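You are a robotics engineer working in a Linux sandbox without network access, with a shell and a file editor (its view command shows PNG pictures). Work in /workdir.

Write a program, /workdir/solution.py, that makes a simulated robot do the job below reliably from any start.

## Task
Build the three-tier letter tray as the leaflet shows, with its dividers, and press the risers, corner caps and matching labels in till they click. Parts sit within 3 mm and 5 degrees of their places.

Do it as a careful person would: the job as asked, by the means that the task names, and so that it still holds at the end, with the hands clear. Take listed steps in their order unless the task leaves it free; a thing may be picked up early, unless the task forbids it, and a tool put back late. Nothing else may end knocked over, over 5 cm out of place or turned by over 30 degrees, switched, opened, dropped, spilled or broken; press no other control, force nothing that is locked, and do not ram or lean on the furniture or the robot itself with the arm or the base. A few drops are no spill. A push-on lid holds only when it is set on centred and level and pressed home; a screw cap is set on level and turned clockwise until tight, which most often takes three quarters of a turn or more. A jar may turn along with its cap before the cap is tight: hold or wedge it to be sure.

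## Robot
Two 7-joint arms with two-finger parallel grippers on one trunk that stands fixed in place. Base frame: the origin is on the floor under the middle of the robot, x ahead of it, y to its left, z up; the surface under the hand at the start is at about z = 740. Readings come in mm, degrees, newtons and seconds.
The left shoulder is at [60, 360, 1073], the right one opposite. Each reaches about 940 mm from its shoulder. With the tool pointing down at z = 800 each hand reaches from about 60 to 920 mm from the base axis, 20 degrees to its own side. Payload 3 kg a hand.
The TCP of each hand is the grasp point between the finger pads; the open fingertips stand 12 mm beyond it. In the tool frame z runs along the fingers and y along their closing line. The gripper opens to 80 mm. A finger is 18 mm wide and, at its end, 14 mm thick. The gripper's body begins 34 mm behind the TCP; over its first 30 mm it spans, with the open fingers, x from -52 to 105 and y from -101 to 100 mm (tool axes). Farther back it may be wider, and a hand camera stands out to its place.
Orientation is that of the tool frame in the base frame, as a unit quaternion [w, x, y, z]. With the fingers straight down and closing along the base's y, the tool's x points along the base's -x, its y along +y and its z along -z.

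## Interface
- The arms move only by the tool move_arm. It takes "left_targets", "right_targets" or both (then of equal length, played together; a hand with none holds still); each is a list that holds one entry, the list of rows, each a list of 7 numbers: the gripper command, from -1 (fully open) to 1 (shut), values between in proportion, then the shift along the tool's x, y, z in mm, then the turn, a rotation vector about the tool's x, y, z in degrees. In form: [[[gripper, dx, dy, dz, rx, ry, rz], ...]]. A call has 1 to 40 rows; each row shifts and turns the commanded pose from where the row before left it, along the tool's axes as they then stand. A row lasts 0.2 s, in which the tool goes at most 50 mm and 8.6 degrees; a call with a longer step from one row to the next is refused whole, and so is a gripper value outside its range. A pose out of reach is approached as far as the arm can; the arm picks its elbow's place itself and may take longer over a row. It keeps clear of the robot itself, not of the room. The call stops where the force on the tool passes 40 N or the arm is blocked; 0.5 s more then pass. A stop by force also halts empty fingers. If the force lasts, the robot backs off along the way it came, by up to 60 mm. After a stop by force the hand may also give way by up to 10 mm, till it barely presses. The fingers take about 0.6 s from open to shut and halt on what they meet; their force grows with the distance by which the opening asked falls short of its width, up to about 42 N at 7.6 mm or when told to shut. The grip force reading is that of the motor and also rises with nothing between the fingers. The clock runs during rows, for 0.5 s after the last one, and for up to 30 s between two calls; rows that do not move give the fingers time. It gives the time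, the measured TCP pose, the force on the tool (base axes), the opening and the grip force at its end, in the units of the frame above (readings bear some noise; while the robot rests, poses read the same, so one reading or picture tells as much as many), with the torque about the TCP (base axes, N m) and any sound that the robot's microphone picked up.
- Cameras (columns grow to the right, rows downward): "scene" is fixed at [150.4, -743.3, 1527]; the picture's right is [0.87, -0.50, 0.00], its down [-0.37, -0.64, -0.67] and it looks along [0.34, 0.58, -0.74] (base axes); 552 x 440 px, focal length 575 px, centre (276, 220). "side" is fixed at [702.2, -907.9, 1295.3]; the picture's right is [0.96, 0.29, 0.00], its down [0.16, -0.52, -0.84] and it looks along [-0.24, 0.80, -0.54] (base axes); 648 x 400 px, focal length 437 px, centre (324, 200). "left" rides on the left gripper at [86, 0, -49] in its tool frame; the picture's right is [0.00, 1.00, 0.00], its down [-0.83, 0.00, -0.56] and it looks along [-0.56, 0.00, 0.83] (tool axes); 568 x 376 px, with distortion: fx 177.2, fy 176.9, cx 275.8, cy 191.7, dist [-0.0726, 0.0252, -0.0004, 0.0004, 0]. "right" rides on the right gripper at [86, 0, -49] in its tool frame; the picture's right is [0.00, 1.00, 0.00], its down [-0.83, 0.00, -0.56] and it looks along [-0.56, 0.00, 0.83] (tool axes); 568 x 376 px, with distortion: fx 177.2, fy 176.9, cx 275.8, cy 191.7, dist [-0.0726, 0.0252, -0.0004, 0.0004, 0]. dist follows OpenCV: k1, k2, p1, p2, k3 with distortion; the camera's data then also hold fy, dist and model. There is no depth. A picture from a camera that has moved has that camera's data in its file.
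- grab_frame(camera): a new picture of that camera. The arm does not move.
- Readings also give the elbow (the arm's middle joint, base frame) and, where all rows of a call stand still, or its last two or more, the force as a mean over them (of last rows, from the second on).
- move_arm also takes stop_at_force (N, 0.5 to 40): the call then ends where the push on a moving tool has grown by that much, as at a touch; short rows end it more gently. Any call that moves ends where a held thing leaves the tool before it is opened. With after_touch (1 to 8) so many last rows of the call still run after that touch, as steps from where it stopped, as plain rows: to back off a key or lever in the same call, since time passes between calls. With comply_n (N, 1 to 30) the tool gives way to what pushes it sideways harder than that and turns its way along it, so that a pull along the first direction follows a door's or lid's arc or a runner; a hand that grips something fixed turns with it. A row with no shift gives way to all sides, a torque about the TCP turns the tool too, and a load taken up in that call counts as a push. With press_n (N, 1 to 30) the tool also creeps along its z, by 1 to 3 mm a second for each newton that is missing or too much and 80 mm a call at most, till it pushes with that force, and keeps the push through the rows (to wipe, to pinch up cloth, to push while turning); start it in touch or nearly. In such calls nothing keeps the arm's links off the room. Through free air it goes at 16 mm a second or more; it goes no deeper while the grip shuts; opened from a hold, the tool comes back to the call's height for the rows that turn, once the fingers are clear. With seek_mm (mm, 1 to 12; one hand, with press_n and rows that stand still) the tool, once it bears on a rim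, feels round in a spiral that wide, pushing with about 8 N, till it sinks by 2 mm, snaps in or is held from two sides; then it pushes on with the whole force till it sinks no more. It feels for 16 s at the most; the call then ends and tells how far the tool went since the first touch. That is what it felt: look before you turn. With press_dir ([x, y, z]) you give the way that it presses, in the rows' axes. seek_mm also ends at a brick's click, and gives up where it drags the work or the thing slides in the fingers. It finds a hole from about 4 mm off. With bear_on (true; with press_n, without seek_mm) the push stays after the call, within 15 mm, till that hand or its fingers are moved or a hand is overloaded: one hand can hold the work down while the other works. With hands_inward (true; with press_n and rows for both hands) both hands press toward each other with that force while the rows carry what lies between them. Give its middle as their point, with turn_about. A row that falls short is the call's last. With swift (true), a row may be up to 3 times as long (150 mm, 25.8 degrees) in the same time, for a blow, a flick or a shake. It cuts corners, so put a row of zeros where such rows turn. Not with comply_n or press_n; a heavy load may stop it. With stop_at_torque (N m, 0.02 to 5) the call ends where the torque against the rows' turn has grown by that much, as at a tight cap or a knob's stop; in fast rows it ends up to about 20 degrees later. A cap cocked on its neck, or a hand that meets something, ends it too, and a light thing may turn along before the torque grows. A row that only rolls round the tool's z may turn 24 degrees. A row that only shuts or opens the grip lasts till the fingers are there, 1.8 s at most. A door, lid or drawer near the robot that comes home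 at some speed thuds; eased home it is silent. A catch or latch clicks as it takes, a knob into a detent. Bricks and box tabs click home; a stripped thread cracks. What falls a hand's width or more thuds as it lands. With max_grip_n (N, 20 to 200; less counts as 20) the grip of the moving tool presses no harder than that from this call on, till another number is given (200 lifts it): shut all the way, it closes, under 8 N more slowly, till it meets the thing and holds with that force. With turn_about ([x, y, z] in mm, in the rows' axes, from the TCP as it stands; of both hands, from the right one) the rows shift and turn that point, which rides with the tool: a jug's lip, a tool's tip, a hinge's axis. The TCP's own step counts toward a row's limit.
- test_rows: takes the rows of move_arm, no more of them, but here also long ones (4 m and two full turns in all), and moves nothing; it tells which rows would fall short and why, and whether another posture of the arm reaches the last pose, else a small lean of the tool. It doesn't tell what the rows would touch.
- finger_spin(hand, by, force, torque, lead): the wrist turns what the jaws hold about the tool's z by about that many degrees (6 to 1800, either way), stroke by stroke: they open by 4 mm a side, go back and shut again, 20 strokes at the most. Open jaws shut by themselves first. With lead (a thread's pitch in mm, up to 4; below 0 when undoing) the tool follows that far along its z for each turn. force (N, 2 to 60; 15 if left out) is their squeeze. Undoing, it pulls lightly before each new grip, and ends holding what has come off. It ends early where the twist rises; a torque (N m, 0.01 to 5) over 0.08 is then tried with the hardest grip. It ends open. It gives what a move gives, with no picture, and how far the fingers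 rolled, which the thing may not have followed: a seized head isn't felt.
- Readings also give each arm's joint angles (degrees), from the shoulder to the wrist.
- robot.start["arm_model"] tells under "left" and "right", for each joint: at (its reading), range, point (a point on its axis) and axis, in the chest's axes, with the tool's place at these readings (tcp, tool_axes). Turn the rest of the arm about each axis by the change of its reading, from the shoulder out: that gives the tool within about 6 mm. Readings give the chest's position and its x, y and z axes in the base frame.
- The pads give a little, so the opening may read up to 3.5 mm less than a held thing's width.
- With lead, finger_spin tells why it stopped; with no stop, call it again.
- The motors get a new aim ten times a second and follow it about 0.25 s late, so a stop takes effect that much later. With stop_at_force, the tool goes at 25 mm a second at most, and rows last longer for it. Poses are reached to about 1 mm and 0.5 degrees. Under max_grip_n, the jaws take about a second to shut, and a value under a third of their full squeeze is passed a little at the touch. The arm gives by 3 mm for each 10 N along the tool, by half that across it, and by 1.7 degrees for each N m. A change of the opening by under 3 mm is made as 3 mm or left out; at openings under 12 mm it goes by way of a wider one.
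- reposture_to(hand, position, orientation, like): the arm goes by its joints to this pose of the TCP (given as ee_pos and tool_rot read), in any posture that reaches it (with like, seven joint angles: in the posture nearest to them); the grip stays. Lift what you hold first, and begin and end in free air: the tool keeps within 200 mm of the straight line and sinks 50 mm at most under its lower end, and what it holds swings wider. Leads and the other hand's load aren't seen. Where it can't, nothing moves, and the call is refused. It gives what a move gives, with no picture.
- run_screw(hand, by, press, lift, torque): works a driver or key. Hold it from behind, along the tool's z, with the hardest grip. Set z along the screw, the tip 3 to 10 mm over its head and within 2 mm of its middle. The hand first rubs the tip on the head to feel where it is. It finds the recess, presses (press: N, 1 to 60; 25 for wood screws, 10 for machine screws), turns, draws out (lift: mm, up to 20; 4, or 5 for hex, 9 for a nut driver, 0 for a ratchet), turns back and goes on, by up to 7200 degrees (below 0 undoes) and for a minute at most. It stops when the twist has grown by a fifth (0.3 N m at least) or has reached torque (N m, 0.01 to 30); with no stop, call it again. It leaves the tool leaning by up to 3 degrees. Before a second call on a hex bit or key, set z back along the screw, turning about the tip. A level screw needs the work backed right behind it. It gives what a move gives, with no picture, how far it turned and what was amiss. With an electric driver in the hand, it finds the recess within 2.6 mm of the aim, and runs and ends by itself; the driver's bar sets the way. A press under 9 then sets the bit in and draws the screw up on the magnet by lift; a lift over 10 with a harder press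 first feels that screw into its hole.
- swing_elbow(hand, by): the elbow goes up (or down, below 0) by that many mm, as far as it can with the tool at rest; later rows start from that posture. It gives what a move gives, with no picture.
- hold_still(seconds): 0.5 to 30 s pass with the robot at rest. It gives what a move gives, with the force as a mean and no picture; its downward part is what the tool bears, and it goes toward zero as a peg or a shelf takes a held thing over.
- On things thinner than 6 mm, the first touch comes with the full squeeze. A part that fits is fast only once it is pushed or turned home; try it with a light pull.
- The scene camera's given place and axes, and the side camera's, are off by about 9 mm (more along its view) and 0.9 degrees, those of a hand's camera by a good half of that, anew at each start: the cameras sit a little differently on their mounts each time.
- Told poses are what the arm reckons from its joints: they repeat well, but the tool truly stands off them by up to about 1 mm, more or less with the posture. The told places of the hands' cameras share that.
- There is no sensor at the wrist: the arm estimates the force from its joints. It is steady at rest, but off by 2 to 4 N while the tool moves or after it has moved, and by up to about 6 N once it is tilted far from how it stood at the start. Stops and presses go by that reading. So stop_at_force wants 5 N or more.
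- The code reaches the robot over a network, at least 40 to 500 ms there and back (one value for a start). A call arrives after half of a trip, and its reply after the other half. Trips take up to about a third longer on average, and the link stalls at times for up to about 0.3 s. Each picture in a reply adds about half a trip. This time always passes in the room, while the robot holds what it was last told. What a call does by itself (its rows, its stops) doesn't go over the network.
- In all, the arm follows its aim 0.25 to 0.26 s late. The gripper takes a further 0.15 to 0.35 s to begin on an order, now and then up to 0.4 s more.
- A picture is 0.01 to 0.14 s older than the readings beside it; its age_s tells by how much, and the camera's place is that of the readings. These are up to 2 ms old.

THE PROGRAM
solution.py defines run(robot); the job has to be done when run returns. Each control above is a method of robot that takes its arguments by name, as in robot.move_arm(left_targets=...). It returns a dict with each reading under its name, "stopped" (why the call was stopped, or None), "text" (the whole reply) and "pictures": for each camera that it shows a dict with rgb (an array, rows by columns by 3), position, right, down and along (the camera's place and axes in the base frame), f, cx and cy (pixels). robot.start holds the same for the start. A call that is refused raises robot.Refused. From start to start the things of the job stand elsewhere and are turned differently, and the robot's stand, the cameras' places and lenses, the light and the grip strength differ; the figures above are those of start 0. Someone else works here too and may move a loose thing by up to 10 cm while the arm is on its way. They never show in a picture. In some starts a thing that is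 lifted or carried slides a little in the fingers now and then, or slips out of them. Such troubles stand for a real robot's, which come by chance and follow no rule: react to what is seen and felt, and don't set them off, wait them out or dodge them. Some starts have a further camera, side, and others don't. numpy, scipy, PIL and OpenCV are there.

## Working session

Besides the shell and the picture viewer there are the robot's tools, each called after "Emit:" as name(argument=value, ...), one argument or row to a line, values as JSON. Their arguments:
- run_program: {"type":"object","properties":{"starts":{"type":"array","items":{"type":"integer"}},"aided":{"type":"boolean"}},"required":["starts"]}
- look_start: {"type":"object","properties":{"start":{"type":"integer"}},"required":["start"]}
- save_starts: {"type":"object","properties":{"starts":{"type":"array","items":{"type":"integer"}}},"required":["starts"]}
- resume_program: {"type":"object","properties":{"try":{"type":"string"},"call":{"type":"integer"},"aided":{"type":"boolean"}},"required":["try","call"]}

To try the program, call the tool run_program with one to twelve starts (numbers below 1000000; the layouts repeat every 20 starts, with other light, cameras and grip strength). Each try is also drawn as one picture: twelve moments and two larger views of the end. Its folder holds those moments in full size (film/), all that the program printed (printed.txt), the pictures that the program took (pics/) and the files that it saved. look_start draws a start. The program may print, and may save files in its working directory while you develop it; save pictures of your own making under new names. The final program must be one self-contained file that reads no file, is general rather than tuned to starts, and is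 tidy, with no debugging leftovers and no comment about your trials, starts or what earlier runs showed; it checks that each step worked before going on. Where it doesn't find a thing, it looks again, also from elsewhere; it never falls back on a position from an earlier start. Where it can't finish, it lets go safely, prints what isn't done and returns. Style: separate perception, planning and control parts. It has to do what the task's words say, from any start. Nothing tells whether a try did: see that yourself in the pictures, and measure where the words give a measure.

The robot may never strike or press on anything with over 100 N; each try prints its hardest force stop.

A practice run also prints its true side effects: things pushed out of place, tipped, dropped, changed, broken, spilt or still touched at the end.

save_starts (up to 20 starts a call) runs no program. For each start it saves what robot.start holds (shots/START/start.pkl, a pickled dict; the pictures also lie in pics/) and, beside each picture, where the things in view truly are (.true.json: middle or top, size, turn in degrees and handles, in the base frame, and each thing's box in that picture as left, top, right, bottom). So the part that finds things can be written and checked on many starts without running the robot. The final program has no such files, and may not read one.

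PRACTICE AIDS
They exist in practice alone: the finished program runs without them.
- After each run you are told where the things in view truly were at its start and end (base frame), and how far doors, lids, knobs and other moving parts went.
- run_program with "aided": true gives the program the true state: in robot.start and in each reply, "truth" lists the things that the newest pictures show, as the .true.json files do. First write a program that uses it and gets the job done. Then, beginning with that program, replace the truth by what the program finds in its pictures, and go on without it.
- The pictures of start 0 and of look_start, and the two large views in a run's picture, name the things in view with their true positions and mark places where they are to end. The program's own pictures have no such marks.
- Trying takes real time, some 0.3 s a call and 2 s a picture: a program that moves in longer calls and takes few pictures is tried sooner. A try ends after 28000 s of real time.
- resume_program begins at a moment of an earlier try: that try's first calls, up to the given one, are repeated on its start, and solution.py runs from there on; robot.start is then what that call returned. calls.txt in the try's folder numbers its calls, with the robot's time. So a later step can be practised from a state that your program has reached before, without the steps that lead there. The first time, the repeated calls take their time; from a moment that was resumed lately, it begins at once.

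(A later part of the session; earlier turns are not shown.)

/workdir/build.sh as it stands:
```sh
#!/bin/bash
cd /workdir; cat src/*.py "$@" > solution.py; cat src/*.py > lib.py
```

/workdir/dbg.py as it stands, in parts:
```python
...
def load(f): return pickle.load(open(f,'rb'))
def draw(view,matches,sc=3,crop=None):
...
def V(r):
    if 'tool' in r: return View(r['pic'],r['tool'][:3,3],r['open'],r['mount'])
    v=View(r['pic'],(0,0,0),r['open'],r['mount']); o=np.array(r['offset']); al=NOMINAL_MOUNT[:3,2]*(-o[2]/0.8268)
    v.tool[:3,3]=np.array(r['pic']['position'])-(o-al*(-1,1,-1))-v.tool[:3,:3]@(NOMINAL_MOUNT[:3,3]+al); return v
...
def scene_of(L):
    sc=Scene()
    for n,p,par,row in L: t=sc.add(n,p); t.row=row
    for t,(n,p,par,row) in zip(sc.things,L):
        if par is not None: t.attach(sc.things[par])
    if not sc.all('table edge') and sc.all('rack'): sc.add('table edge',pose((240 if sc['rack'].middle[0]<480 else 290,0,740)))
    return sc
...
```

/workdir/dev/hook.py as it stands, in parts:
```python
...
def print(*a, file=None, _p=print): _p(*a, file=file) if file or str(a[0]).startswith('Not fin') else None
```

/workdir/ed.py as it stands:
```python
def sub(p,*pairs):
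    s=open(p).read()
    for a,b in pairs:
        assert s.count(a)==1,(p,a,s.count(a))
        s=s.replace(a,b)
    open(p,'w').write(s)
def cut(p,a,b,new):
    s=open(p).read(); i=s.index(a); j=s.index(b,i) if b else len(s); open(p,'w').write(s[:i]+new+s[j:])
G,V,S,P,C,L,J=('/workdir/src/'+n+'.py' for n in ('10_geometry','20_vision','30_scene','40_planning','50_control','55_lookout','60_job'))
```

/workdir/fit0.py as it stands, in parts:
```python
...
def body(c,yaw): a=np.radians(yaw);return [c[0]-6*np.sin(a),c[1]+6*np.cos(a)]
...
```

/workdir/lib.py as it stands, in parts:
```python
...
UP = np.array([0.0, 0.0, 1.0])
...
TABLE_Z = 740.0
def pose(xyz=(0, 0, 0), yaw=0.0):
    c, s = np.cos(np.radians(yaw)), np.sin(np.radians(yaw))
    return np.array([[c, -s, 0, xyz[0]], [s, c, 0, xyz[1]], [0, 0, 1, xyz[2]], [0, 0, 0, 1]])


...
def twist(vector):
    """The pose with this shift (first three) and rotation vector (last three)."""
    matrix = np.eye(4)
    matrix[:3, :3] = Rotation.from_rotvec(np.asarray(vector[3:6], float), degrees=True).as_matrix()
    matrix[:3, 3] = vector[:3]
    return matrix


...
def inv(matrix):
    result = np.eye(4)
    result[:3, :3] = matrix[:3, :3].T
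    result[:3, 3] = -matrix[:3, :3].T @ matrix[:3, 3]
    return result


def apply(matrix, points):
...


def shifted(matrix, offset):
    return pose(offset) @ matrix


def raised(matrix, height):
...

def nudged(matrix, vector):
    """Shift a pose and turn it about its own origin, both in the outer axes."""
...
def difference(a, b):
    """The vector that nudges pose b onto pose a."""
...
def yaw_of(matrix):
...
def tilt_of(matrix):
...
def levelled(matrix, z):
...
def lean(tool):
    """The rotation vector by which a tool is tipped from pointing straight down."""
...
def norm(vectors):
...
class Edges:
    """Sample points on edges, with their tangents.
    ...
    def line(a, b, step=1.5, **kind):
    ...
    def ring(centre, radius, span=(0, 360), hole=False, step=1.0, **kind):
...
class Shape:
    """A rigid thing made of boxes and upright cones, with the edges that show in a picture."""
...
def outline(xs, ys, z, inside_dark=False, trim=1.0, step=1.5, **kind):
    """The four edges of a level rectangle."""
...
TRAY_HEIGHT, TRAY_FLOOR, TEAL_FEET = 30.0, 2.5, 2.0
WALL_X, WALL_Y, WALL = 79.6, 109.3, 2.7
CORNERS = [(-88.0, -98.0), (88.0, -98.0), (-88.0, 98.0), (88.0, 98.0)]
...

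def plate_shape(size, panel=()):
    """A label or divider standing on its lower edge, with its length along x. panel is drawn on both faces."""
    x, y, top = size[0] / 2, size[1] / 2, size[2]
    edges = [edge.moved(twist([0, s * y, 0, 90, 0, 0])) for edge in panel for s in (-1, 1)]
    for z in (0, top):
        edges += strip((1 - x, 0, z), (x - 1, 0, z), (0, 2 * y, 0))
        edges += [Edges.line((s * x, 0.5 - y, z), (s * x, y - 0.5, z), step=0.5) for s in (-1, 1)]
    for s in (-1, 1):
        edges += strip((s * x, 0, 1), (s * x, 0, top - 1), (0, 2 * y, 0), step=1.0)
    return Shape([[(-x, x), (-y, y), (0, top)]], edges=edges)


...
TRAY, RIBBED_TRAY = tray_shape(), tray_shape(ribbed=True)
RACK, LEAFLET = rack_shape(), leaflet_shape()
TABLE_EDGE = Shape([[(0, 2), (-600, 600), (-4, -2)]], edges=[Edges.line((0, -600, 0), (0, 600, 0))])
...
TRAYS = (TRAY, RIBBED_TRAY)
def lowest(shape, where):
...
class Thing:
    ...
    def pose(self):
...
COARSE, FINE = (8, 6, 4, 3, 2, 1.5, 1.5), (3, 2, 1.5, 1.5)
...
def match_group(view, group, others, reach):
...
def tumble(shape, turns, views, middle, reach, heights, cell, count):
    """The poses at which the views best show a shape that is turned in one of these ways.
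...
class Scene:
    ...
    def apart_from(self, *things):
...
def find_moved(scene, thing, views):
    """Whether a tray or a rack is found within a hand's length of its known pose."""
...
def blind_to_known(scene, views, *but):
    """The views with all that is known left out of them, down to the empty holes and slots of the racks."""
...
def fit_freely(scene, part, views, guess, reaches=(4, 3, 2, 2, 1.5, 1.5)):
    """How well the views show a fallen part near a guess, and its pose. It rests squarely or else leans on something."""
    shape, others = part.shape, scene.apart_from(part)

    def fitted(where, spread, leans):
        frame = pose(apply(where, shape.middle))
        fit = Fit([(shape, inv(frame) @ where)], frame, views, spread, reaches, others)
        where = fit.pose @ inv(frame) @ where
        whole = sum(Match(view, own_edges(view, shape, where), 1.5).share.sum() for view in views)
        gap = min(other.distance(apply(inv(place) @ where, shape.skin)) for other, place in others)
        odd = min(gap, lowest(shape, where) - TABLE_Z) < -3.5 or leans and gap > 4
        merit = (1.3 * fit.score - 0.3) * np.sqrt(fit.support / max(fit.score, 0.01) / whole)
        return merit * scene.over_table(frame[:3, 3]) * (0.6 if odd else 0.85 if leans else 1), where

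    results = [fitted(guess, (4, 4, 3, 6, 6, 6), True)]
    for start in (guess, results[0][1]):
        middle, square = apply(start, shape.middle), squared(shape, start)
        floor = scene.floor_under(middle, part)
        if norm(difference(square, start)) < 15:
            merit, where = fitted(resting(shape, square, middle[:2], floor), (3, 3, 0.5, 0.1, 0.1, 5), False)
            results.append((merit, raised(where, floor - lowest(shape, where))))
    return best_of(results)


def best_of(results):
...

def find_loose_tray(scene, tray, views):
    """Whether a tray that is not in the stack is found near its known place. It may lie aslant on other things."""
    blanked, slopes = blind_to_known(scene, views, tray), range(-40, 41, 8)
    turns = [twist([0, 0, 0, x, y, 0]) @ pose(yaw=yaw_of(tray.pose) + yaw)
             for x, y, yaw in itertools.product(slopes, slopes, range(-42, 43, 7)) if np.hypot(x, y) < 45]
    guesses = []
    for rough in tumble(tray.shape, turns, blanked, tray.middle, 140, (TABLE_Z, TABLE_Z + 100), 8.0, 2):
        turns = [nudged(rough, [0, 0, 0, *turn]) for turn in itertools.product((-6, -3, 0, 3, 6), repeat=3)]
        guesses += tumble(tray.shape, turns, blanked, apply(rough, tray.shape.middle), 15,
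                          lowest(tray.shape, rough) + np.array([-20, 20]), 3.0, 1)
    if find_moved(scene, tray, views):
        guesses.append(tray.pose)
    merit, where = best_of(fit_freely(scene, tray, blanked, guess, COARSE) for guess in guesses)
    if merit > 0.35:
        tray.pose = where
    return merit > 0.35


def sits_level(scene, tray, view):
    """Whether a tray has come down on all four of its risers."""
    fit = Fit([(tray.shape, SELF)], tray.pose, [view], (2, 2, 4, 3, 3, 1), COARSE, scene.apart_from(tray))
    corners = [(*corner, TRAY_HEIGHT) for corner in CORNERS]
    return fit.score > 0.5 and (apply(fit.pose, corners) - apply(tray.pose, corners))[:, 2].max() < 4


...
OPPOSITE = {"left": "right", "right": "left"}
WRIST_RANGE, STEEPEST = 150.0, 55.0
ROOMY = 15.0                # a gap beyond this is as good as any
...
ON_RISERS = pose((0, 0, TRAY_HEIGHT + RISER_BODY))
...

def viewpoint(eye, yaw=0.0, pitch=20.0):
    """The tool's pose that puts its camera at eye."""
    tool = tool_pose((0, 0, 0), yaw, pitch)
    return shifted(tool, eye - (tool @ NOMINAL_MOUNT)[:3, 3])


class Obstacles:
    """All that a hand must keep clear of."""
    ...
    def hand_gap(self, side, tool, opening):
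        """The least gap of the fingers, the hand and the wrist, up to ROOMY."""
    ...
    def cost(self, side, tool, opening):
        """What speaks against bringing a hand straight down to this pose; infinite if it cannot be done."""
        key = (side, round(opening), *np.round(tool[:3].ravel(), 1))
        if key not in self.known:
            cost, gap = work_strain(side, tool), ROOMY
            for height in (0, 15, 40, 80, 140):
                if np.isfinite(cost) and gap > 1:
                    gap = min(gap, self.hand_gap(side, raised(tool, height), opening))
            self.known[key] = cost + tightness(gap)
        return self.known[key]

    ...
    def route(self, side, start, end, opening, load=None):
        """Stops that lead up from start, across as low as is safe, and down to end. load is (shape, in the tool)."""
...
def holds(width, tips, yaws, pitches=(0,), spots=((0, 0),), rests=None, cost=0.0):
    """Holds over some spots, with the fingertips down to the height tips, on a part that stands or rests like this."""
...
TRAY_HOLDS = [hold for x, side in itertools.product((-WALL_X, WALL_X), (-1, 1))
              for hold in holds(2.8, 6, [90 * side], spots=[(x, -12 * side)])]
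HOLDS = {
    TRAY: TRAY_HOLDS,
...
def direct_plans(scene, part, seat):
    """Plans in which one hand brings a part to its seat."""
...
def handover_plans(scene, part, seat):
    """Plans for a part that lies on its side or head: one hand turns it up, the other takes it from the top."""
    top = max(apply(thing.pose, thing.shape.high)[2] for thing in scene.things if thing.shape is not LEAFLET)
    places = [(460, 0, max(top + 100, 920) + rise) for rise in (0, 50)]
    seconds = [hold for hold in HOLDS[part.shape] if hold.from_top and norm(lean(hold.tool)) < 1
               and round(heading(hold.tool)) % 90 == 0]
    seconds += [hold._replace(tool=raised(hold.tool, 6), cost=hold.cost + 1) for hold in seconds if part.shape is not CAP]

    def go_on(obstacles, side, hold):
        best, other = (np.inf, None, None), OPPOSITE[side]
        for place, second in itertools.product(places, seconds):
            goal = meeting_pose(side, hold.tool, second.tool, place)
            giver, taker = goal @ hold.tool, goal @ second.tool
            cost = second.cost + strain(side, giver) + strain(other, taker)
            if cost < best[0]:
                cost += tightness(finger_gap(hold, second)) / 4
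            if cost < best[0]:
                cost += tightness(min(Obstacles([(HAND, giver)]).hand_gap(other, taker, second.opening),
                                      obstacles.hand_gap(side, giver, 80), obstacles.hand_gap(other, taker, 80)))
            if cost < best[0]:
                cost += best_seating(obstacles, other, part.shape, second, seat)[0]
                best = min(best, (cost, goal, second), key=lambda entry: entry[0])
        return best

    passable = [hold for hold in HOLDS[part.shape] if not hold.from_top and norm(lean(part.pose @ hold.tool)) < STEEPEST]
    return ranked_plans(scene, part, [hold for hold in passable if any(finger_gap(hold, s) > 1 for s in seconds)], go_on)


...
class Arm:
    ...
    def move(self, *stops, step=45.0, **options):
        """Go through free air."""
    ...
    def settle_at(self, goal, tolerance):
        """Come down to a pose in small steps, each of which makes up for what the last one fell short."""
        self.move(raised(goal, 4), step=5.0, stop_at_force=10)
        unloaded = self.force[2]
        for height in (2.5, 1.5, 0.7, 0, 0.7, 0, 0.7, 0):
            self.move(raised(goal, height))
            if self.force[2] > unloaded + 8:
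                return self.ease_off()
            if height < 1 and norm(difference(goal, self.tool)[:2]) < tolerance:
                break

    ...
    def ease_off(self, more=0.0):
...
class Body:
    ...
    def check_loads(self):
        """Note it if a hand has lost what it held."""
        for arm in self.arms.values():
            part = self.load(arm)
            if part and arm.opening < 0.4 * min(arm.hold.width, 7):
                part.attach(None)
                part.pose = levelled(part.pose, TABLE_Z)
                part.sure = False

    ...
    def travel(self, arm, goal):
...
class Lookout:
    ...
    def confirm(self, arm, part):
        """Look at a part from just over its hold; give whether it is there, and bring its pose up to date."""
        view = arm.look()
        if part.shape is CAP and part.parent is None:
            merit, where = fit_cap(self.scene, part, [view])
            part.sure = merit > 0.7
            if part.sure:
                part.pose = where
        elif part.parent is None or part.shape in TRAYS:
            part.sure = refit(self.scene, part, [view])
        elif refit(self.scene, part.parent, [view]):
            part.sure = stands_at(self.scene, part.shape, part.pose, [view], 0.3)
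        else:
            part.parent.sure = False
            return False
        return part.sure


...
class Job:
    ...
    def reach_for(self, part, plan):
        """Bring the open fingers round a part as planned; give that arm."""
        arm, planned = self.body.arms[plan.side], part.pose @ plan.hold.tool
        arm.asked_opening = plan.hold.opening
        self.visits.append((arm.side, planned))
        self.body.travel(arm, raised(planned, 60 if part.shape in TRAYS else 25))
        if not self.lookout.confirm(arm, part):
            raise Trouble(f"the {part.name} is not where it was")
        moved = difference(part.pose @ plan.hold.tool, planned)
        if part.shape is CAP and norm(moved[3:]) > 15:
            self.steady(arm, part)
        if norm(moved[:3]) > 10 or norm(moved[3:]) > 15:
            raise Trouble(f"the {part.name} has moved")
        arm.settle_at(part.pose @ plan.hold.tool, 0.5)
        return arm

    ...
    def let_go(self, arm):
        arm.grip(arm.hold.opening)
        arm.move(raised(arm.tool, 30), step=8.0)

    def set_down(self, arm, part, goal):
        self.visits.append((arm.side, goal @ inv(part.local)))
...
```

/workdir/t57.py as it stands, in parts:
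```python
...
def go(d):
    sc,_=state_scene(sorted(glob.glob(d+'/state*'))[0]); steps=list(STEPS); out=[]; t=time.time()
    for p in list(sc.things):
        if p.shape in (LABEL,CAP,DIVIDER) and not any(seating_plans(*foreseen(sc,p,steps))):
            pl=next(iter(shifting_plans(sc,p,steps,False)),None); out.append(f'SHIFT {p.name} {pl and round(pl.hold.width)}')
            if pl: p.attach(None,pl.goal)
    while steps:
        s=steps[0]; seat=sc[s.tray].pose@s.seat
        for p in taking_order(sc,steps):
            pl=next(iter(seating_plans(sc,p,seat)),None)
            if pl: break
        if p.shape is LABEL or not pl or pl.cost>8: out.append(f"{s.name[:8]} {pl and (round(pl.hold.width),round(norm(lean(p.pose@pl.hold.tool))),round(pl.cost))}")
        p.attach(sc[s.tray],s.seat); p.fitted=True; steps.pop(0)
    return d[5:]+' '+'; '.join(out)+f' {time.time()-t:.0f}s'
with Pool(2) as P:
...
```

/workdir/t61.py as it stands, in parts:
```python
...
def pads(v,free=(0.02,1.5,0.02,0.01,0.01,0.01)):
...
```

View /workdir/v/a.png

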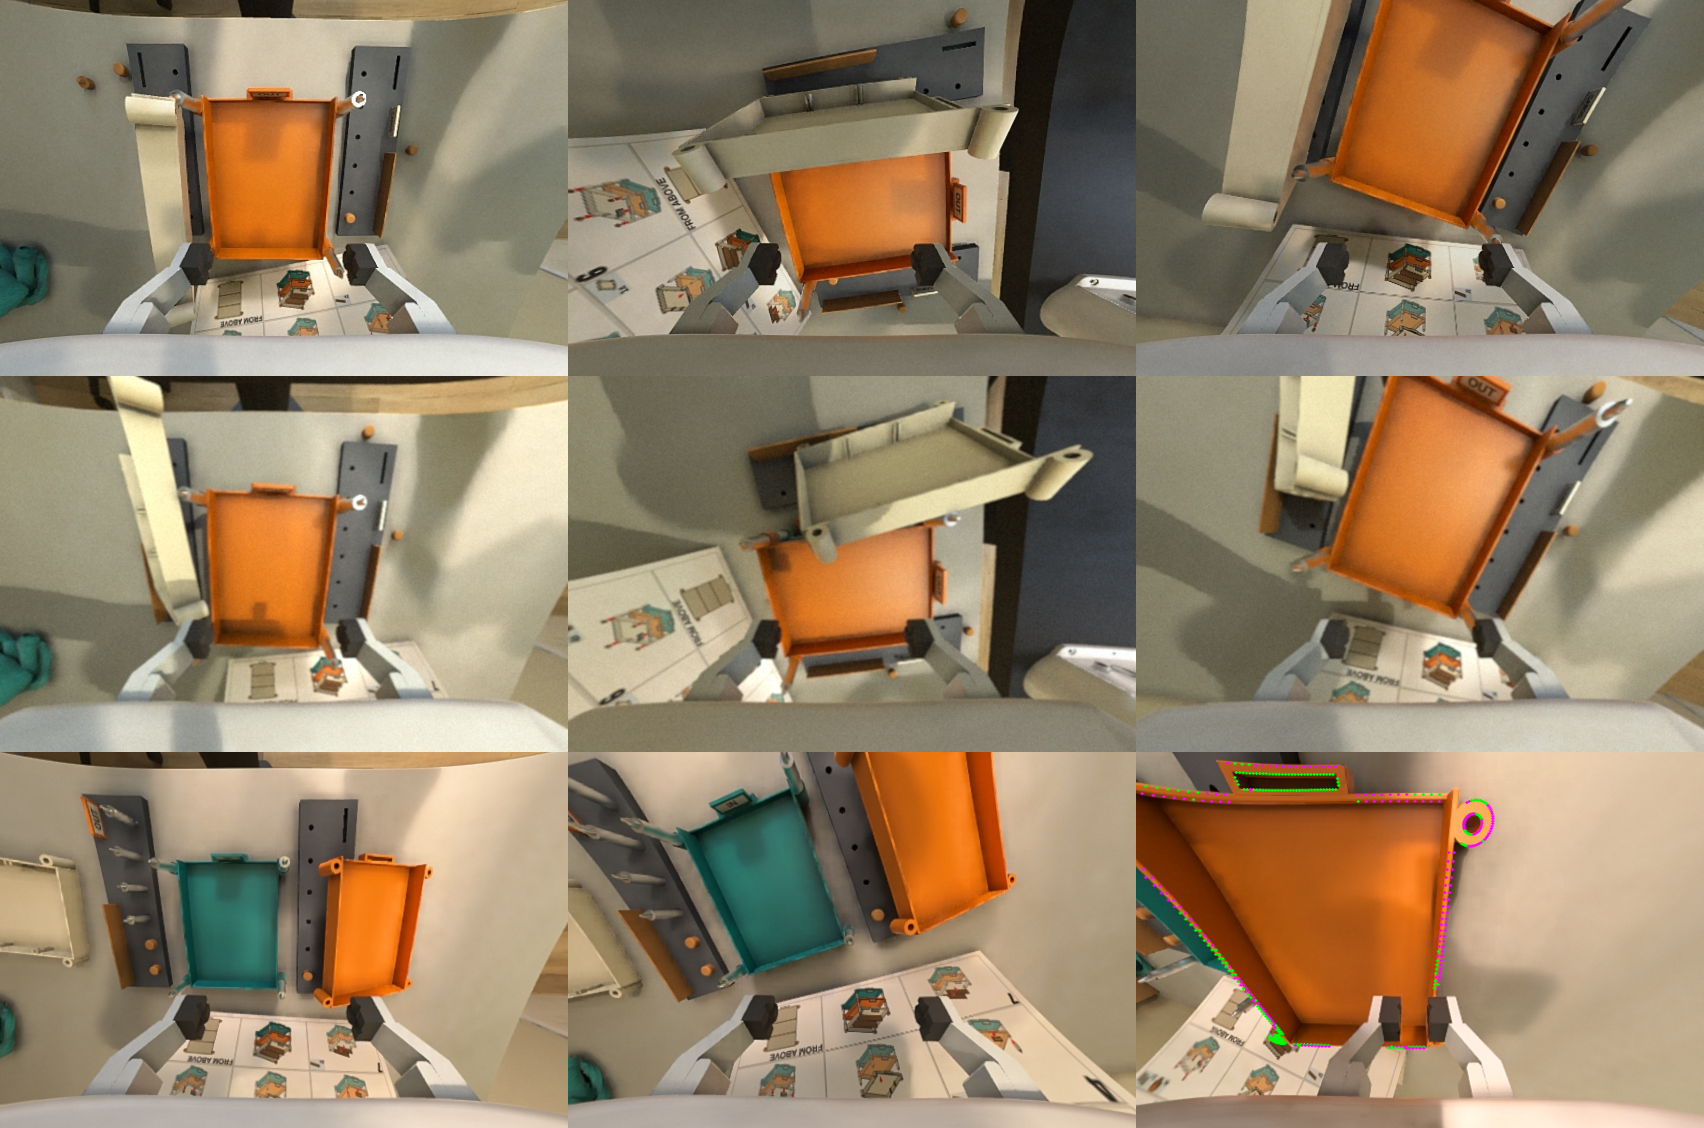

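```bash
cd /workdir && for d in runs/025_*; do echo "-- ${d:14}"; python lg.py $d | awk '/DROP|slipped/ {f=1; printf "%s", substr($0,1,150); next} f {printf " >> %s", substr($0,1,110)} f && /OK|SKIP|LOST/ {f=0; print ""}' | sed 's/_\[/[/; s/\._/,/g; s/ l0//g; s/!!//g' | cut -c1-330; echo; done 2>&1 | grep -v '^$' | cut -c1-300
```

```text
-- 200
[187] riser l w13  [196]DROP_riser[442,59,839.] F0.11@448,55,772 F0.05@427,35,783 F0.08@556,176,785 F0.11@689,109,743 F0.5@422,96,747 >> [294] riser l l12 w62  [297]the_left_hand_met_something >> [300] riser l w13  t6.1 p:0.7 p*-0.4 OK
[391] riser r w13  [400]DROP_riser[530,-42,910.] F0.71@520,-21,823 >> [425] riser r w13 HAND t7.1 p:1.6 p*0.3 OK
[469] riser r w13  [478]DROP_riser[_542,-156,911.] F0.57@614,-139,750 >> [502] riser l w13  t1.1 p*-0.5 OK
[1415] cap l w17  [1425]DROP_cap[574,124,894.] >> [1450] cap l w6 HAND t-5.4 [1481]met_nothing_where_its_seat_should_be SETDOWN t760.8 >> [1497] cap r w17  t-5.8 [1513]met_nothing_where_its_seat_should_be SETDOWN t762.1 >> [1529] cap r w17  t-6.0 [1550]met_nothing_where_its_seat_should_be SETDOWN t7
[1919] divider r w2  [1932]DROP_divider[_577,-237,985.] F0.7@591,-212,756 >> [1965] divider r w37 HAND t766.0 [1982]is_awry_in_the_fingers SETDOWN t751.8 F0.83@465,-390,742 >> [1999] divider r w37 HAND t751.7 t0.1 p:0.1 OK
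-- 201
[318] orange label r w4  [328]DROP_orange_label[359,-48,885.] F0.65@355,-27,754 >> [353] orange label l l24 w24  t776.0 SETDOWN t779.3 F0.77@369,305,754 >> [382] orange label l w4 HAND t766.8 t7.2 p:0.8 p*-0.2 OK
[483] cream tray r w3  [497]DROP_cream_tray[_489,-130,947.] [578]LOST_the_cream_tray_is_not_to_be_found
-- 204
[231] orange tray l w3  [240]DROP_orange_tray[485,316,877.] >> [256] orange tray l l18 w3  [259]the_left_hand_met_something >> [262] orange tray l l18 w3  [265]the_left_hand_met_something >> [268] orange tray l l18 w3  [271]the_left_hand_met_something >> [274] orange tray l l18 w3  [277]the_left_han
-- 205
[399] cream tray r w3  [408]DROP_cream_tray[_460,-132,948.] [489]LOST_the_cream_tray_is_not_to_be_found
-- 206
[124] riser r w13  [134]DROP_riser[_505,-115,838.] F0.62@547,-83,747 >> [158] riser l w60  SETDOWN t753.3 F0.87@380,329,747 >> [188] riser l w13 HAND t7.2 p*-0.4 OK
[230] teal label l w4  [239]DROP_teal_label[333,89,815.] F0.77@320,104,754 >> [263] teal label l l12 w4  t1.6 p*0.2 OK
[429] orange label r w4  [439]DROP_orange_label[_322,-187,851.] F0.15@322,-175,756 F0.44@460,101,831 F0.0@527,-411,767 F0.0@375,-299,750 F0.71 >> [542] orange label r w47 HAND t766.8 t1.2 p*-0.1 OK
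[616] riser l w13  [628]DROP_riser[462,135,910.] >> [652] riser l w13  t6.3 p:0.4 p*-0.8 OK
-- 207
[163] riser r w13  [172]DROP_riser[_458,-172,838.] F0.67@463,-176,785 >> [204] riser r w13  t0.8 p*-0.4 OK
[1216] cap r l12 w17  [1225]the_part_slipped_out_of_the_fingers >> [1247] cap r l12 w17  t0.7 p*-0.3 OK
[1276] divider l w2  [1285]DROP_divider[528,177,870.] >> [1309] divider l w2  t23.1 p:7.0 p:1.3 OK
-- 209
[47] cap r l24 w17  SETDOWN [56]DROP_cap[_399,-315,830.] >> [80] riser l w13  t0.3 p*-0.9 OK
[174] riser l w13  [183]DROP_riser[396,59,838.] F0.59@420,78,754 >> [208] riser l l13 w13 HAND t0.3 p:0.0 p:0.0 p:-0.3 OK
[532] cap r l12 w17  [542]DROP_cap[_525,-182,857.] >> [567] cap r w6 HAND t1.1 p*-0.3 OK
-- 212
[442] cream label l l12 w4  [454]DROP_cream_label[356,38,959.] F0.44@311,20,742 F0.28@365,37,907 F0.24@368,36,908 F0.3@417,100,919 F0.2@429,-211, >> [611] cream label l l12 w40  t754.0 [626]the_fingers_missed_the_cream_label F0.29@327,8,742 F0.2@375,57,907  >> [833] cream label l l10 w4 HAND t919.2 
[1580] divider l w2  [1590]DROP_divider[531,221,908.] F0.37@542,223,773 F0.35@507,233,764 F0.01@516,114,758 F0.04@602,25,912 F0.42@496,-202,76 >> [1763] divider r l25 w37 HAND [1765]is_not_where_it_was F0.15@534,-193,756 F0.43@479,-203,765 F0.07@501,87,9 >> [1935] divider l w2  [1937]is_not_where_it
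-- 215
[143] teal label l w4  [152]DROP_teal_label[321,210,815.] F0.0@468,485,765 F0.0@437,533,753 F0.0@412,555,764 F0.14@392,78,754 F0.0@526,-179,76 >> [308] teal label l w4  t0.9 p*-0.3 OK
[397] orange tray l w3  [406]DROP_orange_tray[444,469,877.] >> [422] orange tray l w3  t0.3 p:-0.1 OK
[669] cap r w17  [679]DROP_cap[_563,-182,969.] >> [704] cap r w6 HAND t0.6 p*-0.7 OK
[742] cream label l w47  [755]DROP_cream_label[401,229,961.] F0.34@408,229,768 F0.35@324,148,754 F0.09@544,225,765 F0.22@362,32,904 F0.29@477, >> [937] cream label r l7 w47  [939]is_not_where_it_was F0.28@393,0,903 F0.3@557,-192,752 F0.27@412,-195,754 F0 >> [1125] cream label l l11 w47  t6.7 p:6.6 t
[1234] divider l w2  [1248]DROP_divider[512,172,985.] F0.5@507,150,752 >> [1272] divider l w44  t766.7 [1282]the_fingers_missed_the_divider F0.57@519,136,750 >> [1304] divider r w2  t-0.2 p:-0.2 OK [1333]SLID_[0,0.] [1333]no_plan [1333]SLID_[0,0.] [1333]no_p
-- 219
[112] riser l w13  [123]DROP_riser[428,119,884.] F0.61@425,119,766 >> [155] riser l w15  SETDOWN t774.7 F0.83@361,368,747 >> [180] riser l l12 w13 HAND t-0.0 p*-1.2 OK
[223] teal label l l12 w4  [232]DROP_teal_label[343,261,860.] F0.65@344,260,756 >> [264] teal label l w27  t766.6 SETDOWN [276]the_left_arm_fell_short SETDOWN t752.2 F0.96@340,410,743 >> [293] teal label l w47 HAND t752.5 t0.9 p*-0.7 OK
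[392] orange tray l w3  [401]DROP_orange_tray[518,166,876.] >> [417] orange tray l l13 w3  t-0.4 p:-1.5 OK
[447] riser r w13  [458]DROP_riser[362,-61,910.] F0.65@363,42,747 >> [491] riser l l24 w60  SETDOWN [505]the_left_arm_fell_short SETDOWN SETDOWN SETDOWN SETDOWN SETDOWN SETDOWN 
```

```bash
cd /workdir && cat top.py | head -30; python top.py 025/215:1333 025/200:499 025/212:1763 023/12
```

```text
# top.py statefile... -> v/a.png : plan view of believed scenes (x up, y left)
from dbg import *
import sys,glob
def plan(scene,sc=0.55,extra=()):
    W,H=int(1100*sc),int(520*sc); im=np.full((H,W,3),255,np.uint8)
    px=lambda p:np.c_[(550-p[:,1])*sc,(760-p[:,0])*sc].astype(int)
    col={TRAY:(150,150,0),RIBBED_TRAY:(0,150,150),RACK:(90,90,90),RISER:(0,0,0),CAP:(0,60,200),LABEL:(255,0,0),DIVIDER:(0,160,0),LEAFLET:(200,200,200)}
    for b in scene.bare: cv2.circle(im,tuple(px(np.array([b]))[0]),1,(220,255,220),-1)
    for s,p in [(t.shape,t.pose) for t in scene.things]+list(extra):
        for q in px(apply(p,s.wires)): cv2.circle(im,tuple(q),0 if s in (RACK,LEAFLET)+TRAYS else 1,col.get(s,(255,0,255)),-1)
    return im
if __name__=='__main__':
    ims=[]
    for a in sys.argv[1:]:
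        d,*c=a.split(':'); d='runs/'+d.replace('/','_start'); fs=sorted(glob.glob(d+'/state*.pkl'))
        f=min(fs,key=lambda f:abs(int(f[-8:-4])-int(c[0]))) if c else fs[-1]
        im=plan(state_scene(f)[0]); cv2.putText(im,a,(4,14),0,0.5,(0,0,0)); ims.append(im)
    while len(ims)%2 and len(ims)>1: ims.append(ims[0]*0)
    cv2.imwrite('v/a.png',np.vstack([np.hstack(ims[k:k+2]) for k in range(0,len(ims),2)]))
```

View /workdir/v/a.png

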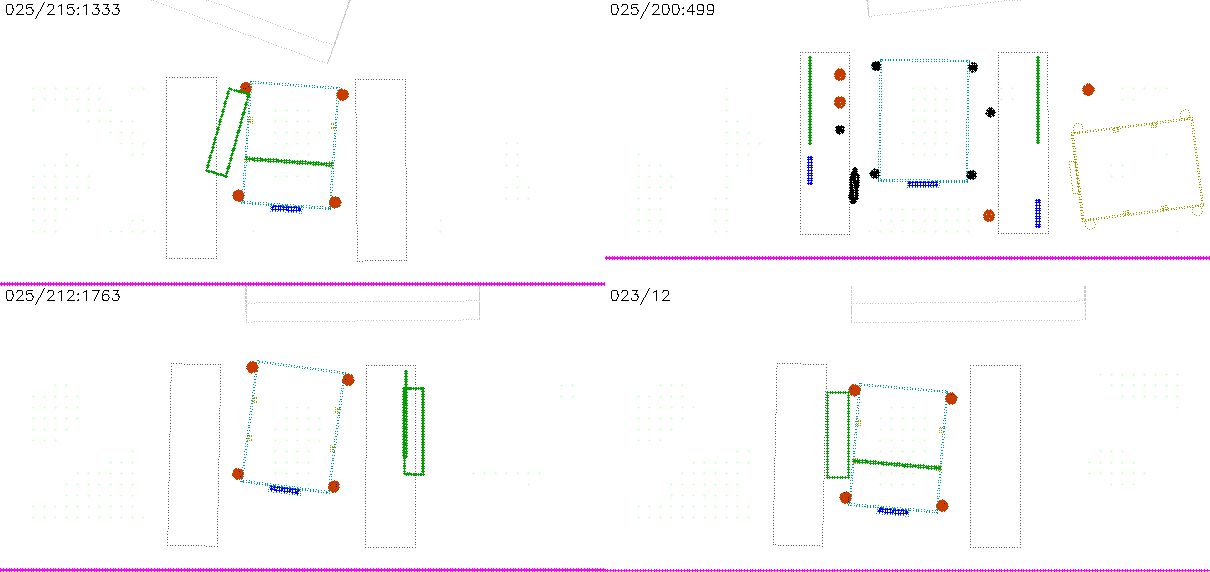

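```bash
cd /workdir
cat > t71.py <<'E'
# loose tray search on logged drops
from dbg import *
import time,sys,lib
from multiprocessing import Pool
CASES=[('025/201',(504,507,510),'cream'),('025/205',(415,418,421),'cream'),('025/204',(247,250,253),'orange'),('025/215',(413,416,419),'orange'),('025/219',(408,411,414),'orange')]
def one(c):
    import glob
    d='runs/'+c[0].replace('/','_start'); fs=glob.glob(d+'/v*.pkl')
    rs=[load(min(fs,key=lambda f:abs(int(f[-8:-4])-k))) for k in c[1]]; sc=scene_of(rs[0]['scene']); views=[V(r) for r in rs]; tray=sc[c[2]+' tray']
    M=[]; old=lib.fit_freely
    def ff(*a): r=old(*a); M.append(round(r[0],2)); return r
    lib.fit_freely=ff
    t=time.time(); ok=find_loose_tray(sc,tray,views); lib.fit_freely=old
    T=[t['centre'] for t in rs[-1]['truth'] if c[2] in t['name'] and 'tray' in t['name']]
    print(c[0],ok,tray.middle,T,'tilt',round(tilt_of(tray.pose)),np.array(M),f'{time.time()-t:.0f}s',flush=True)
    pickle.dump(tray.pose,open(f'v/tray{c[0][4:]}.pkl','wb'))
    return np.hstack([draw(v,[match_group(v,[(tray.shape,tray.pose)],sc.apart_from(tray),2)],1) for v in views])
if __name__=='__main__':
    cv2.setNumThreads(1); cv2.imwrite('v/a.png',np.vstack(Pool(2).map(one,CASES,1)[:3]))
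E
python - <<'E'
from ed import *
sub(S,('''    blanked, slopes = blind_to_known(scene, views, tray), range(-40, 41, 8)
    turns = [twist([0, 0, 0, x, y, 0]) @ pose(yaw=yaw_of(tray.pose) + yaw)
             for x, y, yaw in itertools.product(slopes, slopes, range(-42, 43, 7)) if np.hypot(x, y) < 45]
    guesses = []
    for rough in tumble(tray.shape, turns, blanked, tray.middle, 140, (TABLE_Z, TABLE_Z + 100), 8.0, 2):''','''    blanked, slopes = blind_to_known(scene, views, tray), range(-96, 97, 8)
    turns = [twist([0, 0, 0, x, y, 0]) @ pose(yaw=yaw_of(squared_up(tray.pose)) + yaw)
             for x, y, yaw in itertools.product(slopes, slopes, range(-42, 43, 7)) if np.hypot(x, y) < 100]
    guesses = []
    for rough in tumble(tray.shape, turns, blanked, tray.middle, 140, (TABLE_Z, TABLE_Z + 100), 8.0, 4):'''.replace('yaw_of(squared_up(tray.pose))','yaw_of(tray.pose)')))
E
./build.sh; OMP_NUM_THREADS=1 python t71.py
```

```text
025/201 False [491.43  -8.48 755.  ] [[508.0, -104.0, 849.0]] tilt 0 [ 0.01  0.1  -0.01 -0.02  0.04  0.06 -0.02  0.01  0.07  0.04  0.05  0.05 -0.01  0.03  0.08  0.04] 23s
025/205 False [471.14  -8.27 755.  ] [[415.0, -125.0, 837.0]] tilt 0 [ 0.03  0.03  0.09  0.1  -0.04 -0.01 -0.04 -0.02  0.03  0.04  0.03  0.01 -0.02  0.01  0.28  0.05] 24s
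025/204 True [491.93 306.4  783.11] [[493.0, 306.0, 784.0]] tilt 18 [ 0.59  0.59 -0.02 -0.02  0.09  0.16 -0.03 -0.03  0.58  0.18  0.17  0.1   0.17  0.08  0.59  0.12] 24s
025/215 True [389.86 429.7  755.08] [[389.0, 430.0, 755.0]] tilt 0 [0.9  0.9  0.12 0.12 0.19 0.1  0.02 0.05 0.9  0.9  0.9  0.9  0.9  0.9  0.9  0.9  0.9 ] 25s
025/219 True [521.88 167.03 834.73] [[522.0, 166.0, 835.0]] tilt 13 [ 0.57  0.56 -0.04 -0.03  0.03 -0.01  0.13  0.07  0.17  0.17  0.17  0.17  0.17  0.08  0.16  0.18] 24s
```

```bash
cd /workdir && python - <<'E'
from ed import *
sub(G,('''def plate_shape(size''','''def with_underside(tray):
    """A tray with those edges as well that show when it lies on its side."""
    x, y = WALL_X + WALL / 2, WALL_Y + WALL / 2
    edges = outline((-x, x), (-y, y), 0, step=4) + outline((WALL - x, x - WALL), (WALL - y, y - WALL), TRAY_FLOOR, step=8, weight=0.5)
    for corner in CORNERS:
        edges.append(Edges.ring((*corner, 0), 9.0, np.array([-120, 120]) + 180 * (corner[0] < 0), step=2))
        edges.append(Edges.line((np.sign(corner[0]) * x, np.sign(corner[1]) * y, 1), (np.sign(corner[0]) * x, np.sign(corner[1]) * y, 29), 3))
    return Shape(tray.boxes, tray.cones, [tray.edges, *edges])


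def plate_shape(size'''),('''RACK, LEAFLET = rack''','''TOPPLED_TRAY = with_underside(TRAY)
RACK, LEAFLET = rack'''))
cut(S,'def find_loose_tray','def sits_level','''def find_loose_tray(scene, tray, views):
    """Whether a tray that is not in the stack is found near its known place. It may lie aslant or lean on other things."""
    blanked, slopes = blind_to_known(scene, views, tray), range(-96, 97, 8)
    turns = [twist([0, 0, 0, x, y, 0]) @ pose(yaw=yaw_of(tray.pose) + yaw)
             for x, y, yaw in itertools.product(slopes, slopes, range(-42, 43, 7)) if np.hypot(x, y) < 100]
    guesses = []
    for rough in tumble(TOPPLED_TRAY, turns, blanked, tray.middle, 140, (TABLE_Z, TABLE_Z + 100), 8.0, 4):
        turns = [nudged(rough, [0, 0, 0, *turn]) for turn in itertools.product((-6, -3, 0, 3, 6), repeat=3)]
        guesses += tumble(TOPPLED_TRAY, turns, blanked, apply(rough, tray.shape.middle), 15,
                          lowest(tray.shape, rough) + np.array([-20, 20]), 3.0, 1)
    if find_moved(scene, tray, views):
        guesses.append(tray.pose)
    merit, where = best_of(fit_freely(scene, tray, blanked, guess, COARSE) for guess in guesses)
    if merit > 0.35:
        tray.pose = where
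    return merit > 0.35


''')
sub(S,('''    shape, others = part.shape, scene.apart_from(part)

    def fitted''','''    shape, others = TOPPLED_TRAY if part.shape in TRAYS else part.shape, scene.apart_from(part)

    def fitted'''))
E
./build.sh; OMP_NUM_THREADS=1 python t71.py
```

```text
025/201 True [ 507.13 -103.47  848.4 ] [[508.0, -104.0, 849.0]] tilt 66 [ 0.    0.07  0.53  0.53  0.53  0.37  0.03  0.04  0.01  0.1   0.01 -0.01  0.1  -0.    0.    0.01] 23s
025/205 True [ 414.06 -125.6   836.9 ] [[415.0, -125.0, 837.0]] tilt 49 [ 0.36 -0.02 -0.01 -0.01 -0.    0.05  0.01 -0.    0.06  0.04  0.01  0.04  0.02  0.02  0.05  0.06] 24s
025/204 True [491.91 306.6  783.33] [[493.0, 306.0, 784.0]] tilt 17 [ 0.63  0.63  0.04  0.08 -0.03 -0.01  0.    0.07  0.63  0.63  0.63  0.15  0.63  0.63  0.63  0.63] 24s
025/215 True [389.94 429.77 755.15] [[389.0, 430.0, 755.0]] tilt 0 [ 0.91  0.91  0.02 -0.01  0.07 -0.02  0.03 -0.02  0.91  0.91  0.91  0.91  0.91  0.91  0.91  0.91  0.91] 28s
025/219 True [521.96 167.24 835.05] [[522.0, 166.0, 835.0]] tilt 12 [ 0.55  0.55  0.11  0.11 -0.01 -0.05  0.03 -0.05  0.55  0.55  0.55  0.55  0.27  0.16  0.55  0.55] 27s
```

View /workdir/v/a.png

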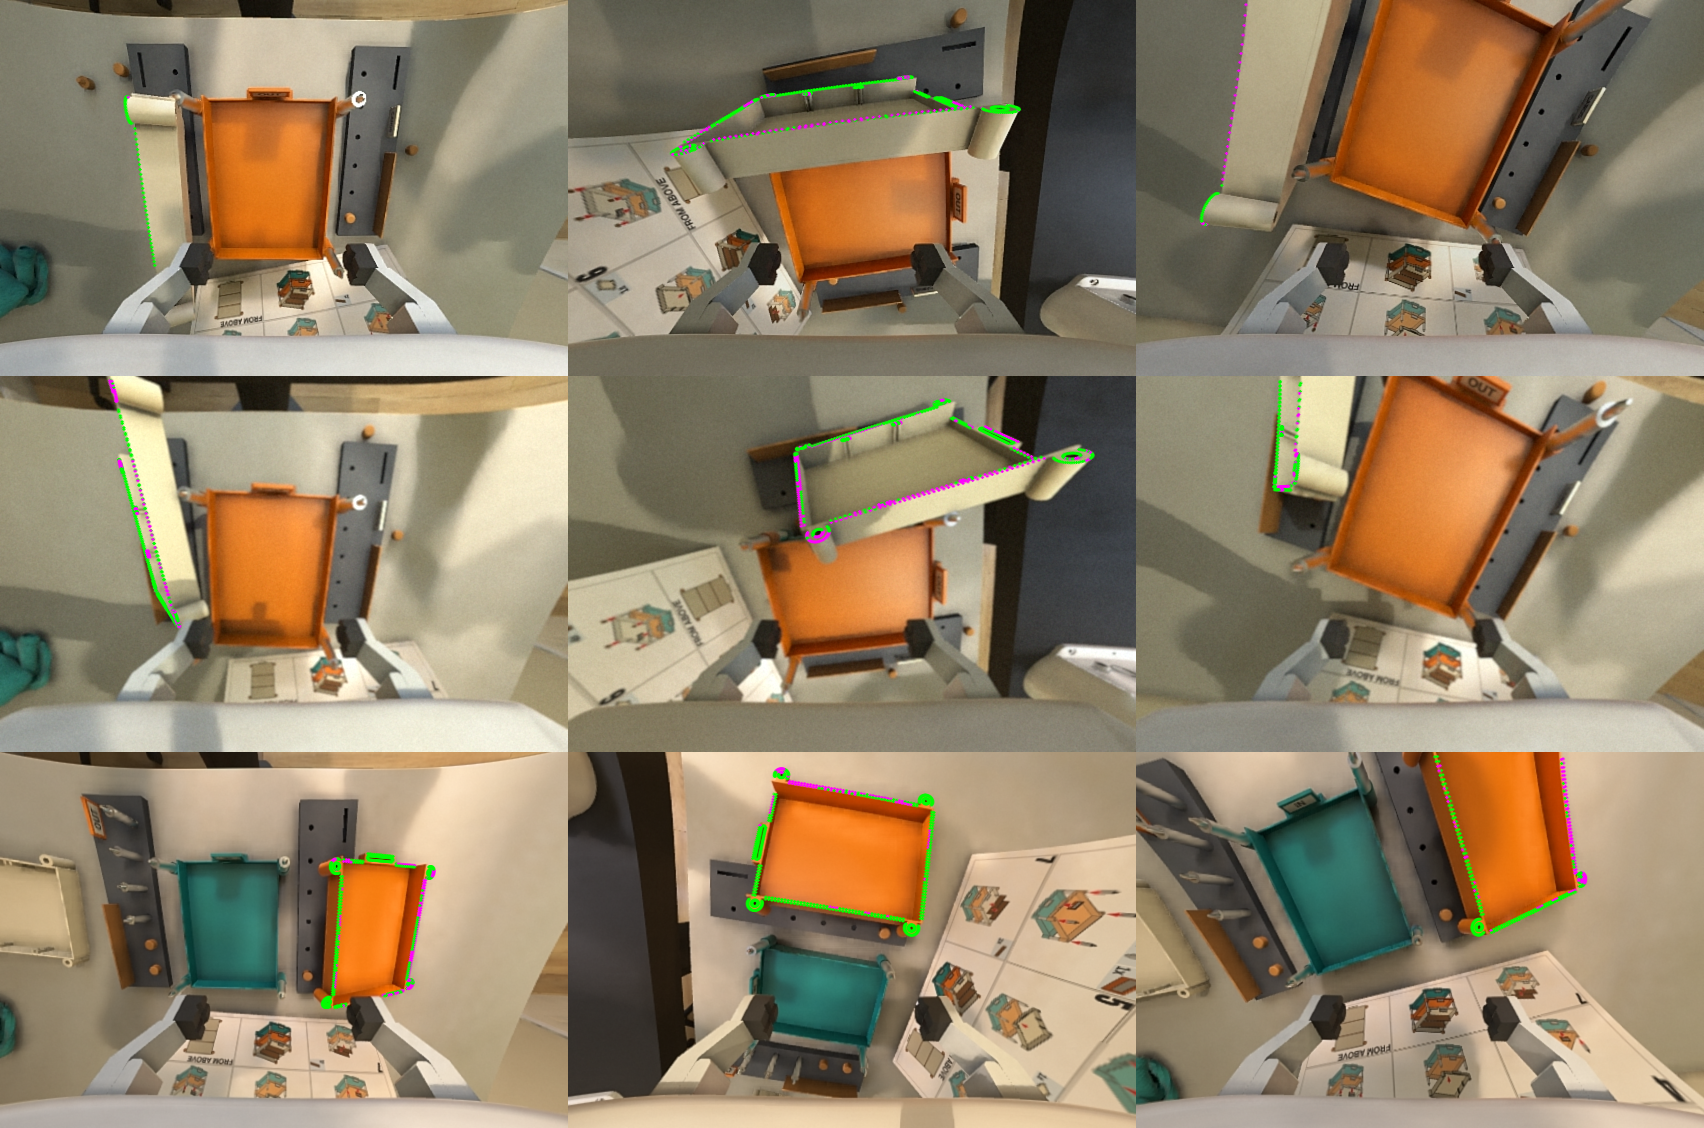

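```bash
cd /workdir && python - <<'E'
from ed import *
sub(S,('''    merit, where = best_of(fit_freely(scene, tray, blanked, guess, COARSE) for guess in guesses)
    if merit > 0.35:
        tray.pose = where
    return merit > 0.35
''','''    _, where = best_of(fit_freely(scene, tray, blanked, guess, COARSE) for guess in guesses)
    merit, where = fit_freely(scene, tray, blanked, where)
    tray.pose = where if merit > 0.3 else last
    return merit > 0.3
'''),('''    if find_moved(scene, tray, views):
        guesses.append''','''    last, tray.pose = tray.pose, levelled(tray.pose, TABLE_Z)
    if find_moved(scene, tray, views):
        guesses.append'''))
sub(C,('''        """Note it if a hand has lost what it held."""''','''        """Note it if a hand has lost what it held. Till that is found, the hands keep higher than where it was."""'''),
('''                part.pose = levelled(part.pose, TABLE_Z)
''',''),
('''        """Come down to a pose in small steps, each of which makes up for what the last one fell short."""
        self.move(raised(goal, 4), step=5.0, stop_at_force=10)
        unloaded = self.force[2]
        for height in (2.5, 1.5, 0.7, 0, 0.7, 0, 0.7, 0):
            self.move(raised(goal, height))
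            if self.force[2] > unloaded + 8:
                return self.ease_off()
            if height < 1 and norm(difference(goal, self.tool)[:2]) < tolerance:
''','''        """Come to a pose in small steps, each of which makes up for what the last one fell short."""
        self.move(short_of(goal, 4), step=5.0, stop_at_force=10)
        unloaded = self.force
        for distance in (2.5, 1.5, 0.7, 0, 0.7, 0, 0.7, 0):
            self.move(short_of(goal, distance))
            if (self.force - unloaded) @ way_out(goal) > 8:
                return self.ease_off()
            if distance < 1 and norm(difference(goal, self.tool)[:2]) < tolerance:
'''))
sub(P,('WRIST_RANGE, STEEPEST = 150.0, 55.0','WRIST_RANGE, STEEPEST = 150.0, 100.0'),
('norm(lean(part.pose @ hold.tool)) < STEEPEST]','norm(lean(part.pose @ hold.tool)) < 55]'),
('''def viewpoint(eye''','''def way_out(tool):
    """The way by which open fingers come off a part: straight up or, if they do not close level, out along their pads."""
    way = UP - tool[2, 1] * tool[:3, 1] - abs(tool[2, 1]) * tool[:3, 2]
    return way / norm(way)


def short_of(tool, distance):
    return shifted(tool, distance * way_out(tool))


def viewpoint(eye'''),
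('''bringing a hand straight down to this pose''','''bringing a hand down to this pose'''),
('''            for height in (0, 15, 40, 80, 140):
                if np.isfinite(cost) and gap > 1:
                    gap = min(gap, self.hand_gap(side, raised(tool, height), opening))''','''            for distance, height in ((0, 0), (15, 0), (40, 0), (60, 20), (60, 80)):
                if np.isfinite(cost) and gap > 1:
                    gap = min(gap, self.hand_gap(side, raised(short_of(tool, distance), height), opening))'''),
('''              for hold in holds(2.8, 6, [90 * side], spots=[(x, -12 * side)])]''','''              for hold in holds(2.8, 6, [90 * side], spots=[(x, -12 * side)])
              + holds(2.8, 10, [90 * side], (-40, -20, 20, 40), [(x, 5)], cost=2)]'''))
sub(J,('self.body.travel(arm, raised(planned, 60','self.body.travel(arm, short_of(planned, 60'),('''        arm.move(raised(arm.tool, 30), step=8.0)

    def set_down''','''        arm.move(short_of(arm.tool, 30), step=8.0)

    def set_down'''))
sub(L,('''        elif part.parent is None or part.shape in TRAYS:
''','''        elif part.shape in TRAYS and tilt_of(part.pose) > 3:
            merit, where = fit_freely(self.scene, part, [view], part.pose, COARSE)
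            part.sure = merit > 0.3
            if part.sure:
                part.pose = where
        elif part.parent is None or part.shape in TRAYS:
'''))
E
./build.sh; cat > t72.py <<'E'
from dbg import *
import glob,time
for s,c,col,below in ((201,504,'cream','orange'),(205,415,'cream','orange'),(204,247,'orange','teal'),(219,411,'orange','teal')):
    fs=glob.glob(f'runs/025_start{s}/v*.pkl'); sc=scene_of(load(min(fs,key=lambda f:abs(int(f[-8:-4])-c)))['scene']); tray=sc[col+' tray']; tray.pose=load(f'v/tray{s}.pkl')
    t=time.time(); P=list(itertools.islice(direct_plans(sc,tray,sc[below+' tray'].pose@ON_RISERS),4))
    print(s,[(p.side[0],round(p.cost,1),round(norm(lean(tray.pose@p.hold.tool))),round(norm(lean(p.hold.tool)))) for p in P],f'{time.time()-t:.1f}s')
    if P:
        p=P[0]; g=raised(tray.pose@p.hold.tool,12); st=Obstacles(sc.apart_from(tray)).route(p.side,g,raised(p.goal@p.hold.tool,44),3,(tray.shape,inv(p.hold.tool))); print('   ',g[:3,3].round(),[x[:3,3].round().tolist() for x in st])
E
python t72.py; cat t57.py | head -30
```

```text
201 [('r', np.float64(7.6), 66, 0), ('r', np.float64(8.3), 66, 0), ('l', np.float64(9.0), 66, 0), ('l', np.float64(9.2), 66, 0)] 0.0s
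    [502. -73. 934.] [[502.0, -73.0, 993.0], [400.0, 23.0, 993.0], [482.0, 100.0, 993.0], [482.0, 100.0, 948.0]]
205 [('r', np.float64(6.9), 49, 0), ('l', np.float64(7.0), 49, 0), ('r', np.float64(10.0), 49, 0), ('r', np.float64(10.5), 53, 20)] 0.0s
    [425. -74. 912.] [[425.0, -74.0, 978.0], [505.0, 105.0, 978.0], [505.0, 105.0, 948.0]]
204 [('l', np.float64(1.7), 17, 0), ('l', np.float64(2.1), 17, 0), ('l', np.float64(2.9), 17, 0), ('l', np.float64(3.1), 17, 0)] 0.0s
    [484. 383. 775.] [[484.0, 383.0, 876.0], [482.0, 151.0, 876.0], [482.0, 151.0, 876.0]]
219 [('l', np.float64(1.2), 12, 0), ('l', np.float64(1.9), 12, 0), ('l', np.float64(2.8), 12, 0), ('l', np.float64(2.8), 12, 0)] 0.0s
    [535. 246. 833.] [[535.0, 246.0, 876.0], [509.0, 135.0, 876.0], [509.0, 135.0, 876.0]]
# dry run of the order of picks from the first state of each start
from dbg import *
import glob,sys,time
from multiprocessing import Pool
def go(d):
    sc,_=state_scene(sorted(glob.glob(d+'/state*'))[0]); steps=list(STEPS); out=[]; t=time.time()
    for p in list(sc.things):
        if p.shape in (LABEL,CAP,DIVIDER) and not any(seating_plans(*foreseen(sc,p,steps))):
            pl=next(iter(shifting_plans(sc,p,steps,False)),None); out.append(f'SHIFT {p.name} {pl and round(pl.hold.width)}')
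            if pl: p.attach(None,pl.goal)
    while steps:
        s=steps[0]; seat=sc[s.tray].pose@s.seat
        for p in taking_order(sc,steps):
            pl=next(iter(seating_plans(sc,p,seat)),None)
            if pl: break
        if p.shape is LABEL or not pl or pl.cost>8: out.append(f"{s.name[:8]} {pl and (round(pl.hold.width),round(norm(lean(p.pose@pl.hold.tool))),round(pl.cost))}")
        p.attach(sc[s.tray],s.seat); p.fitted=True; steps.pop(0)
    return d[5:]+' '+'; '.join(out)+f' {time.time()-t:.0f}s'
with Pool(2) as P:
    for l in P.imap(go,sorted(glob.glob('runs/024_*')+[d for d in glob.glob('runs/02[23]_*') if int(d.split('start')[1])%20 in (0,1,4,6,7,9,12,15)])): print(l)
```

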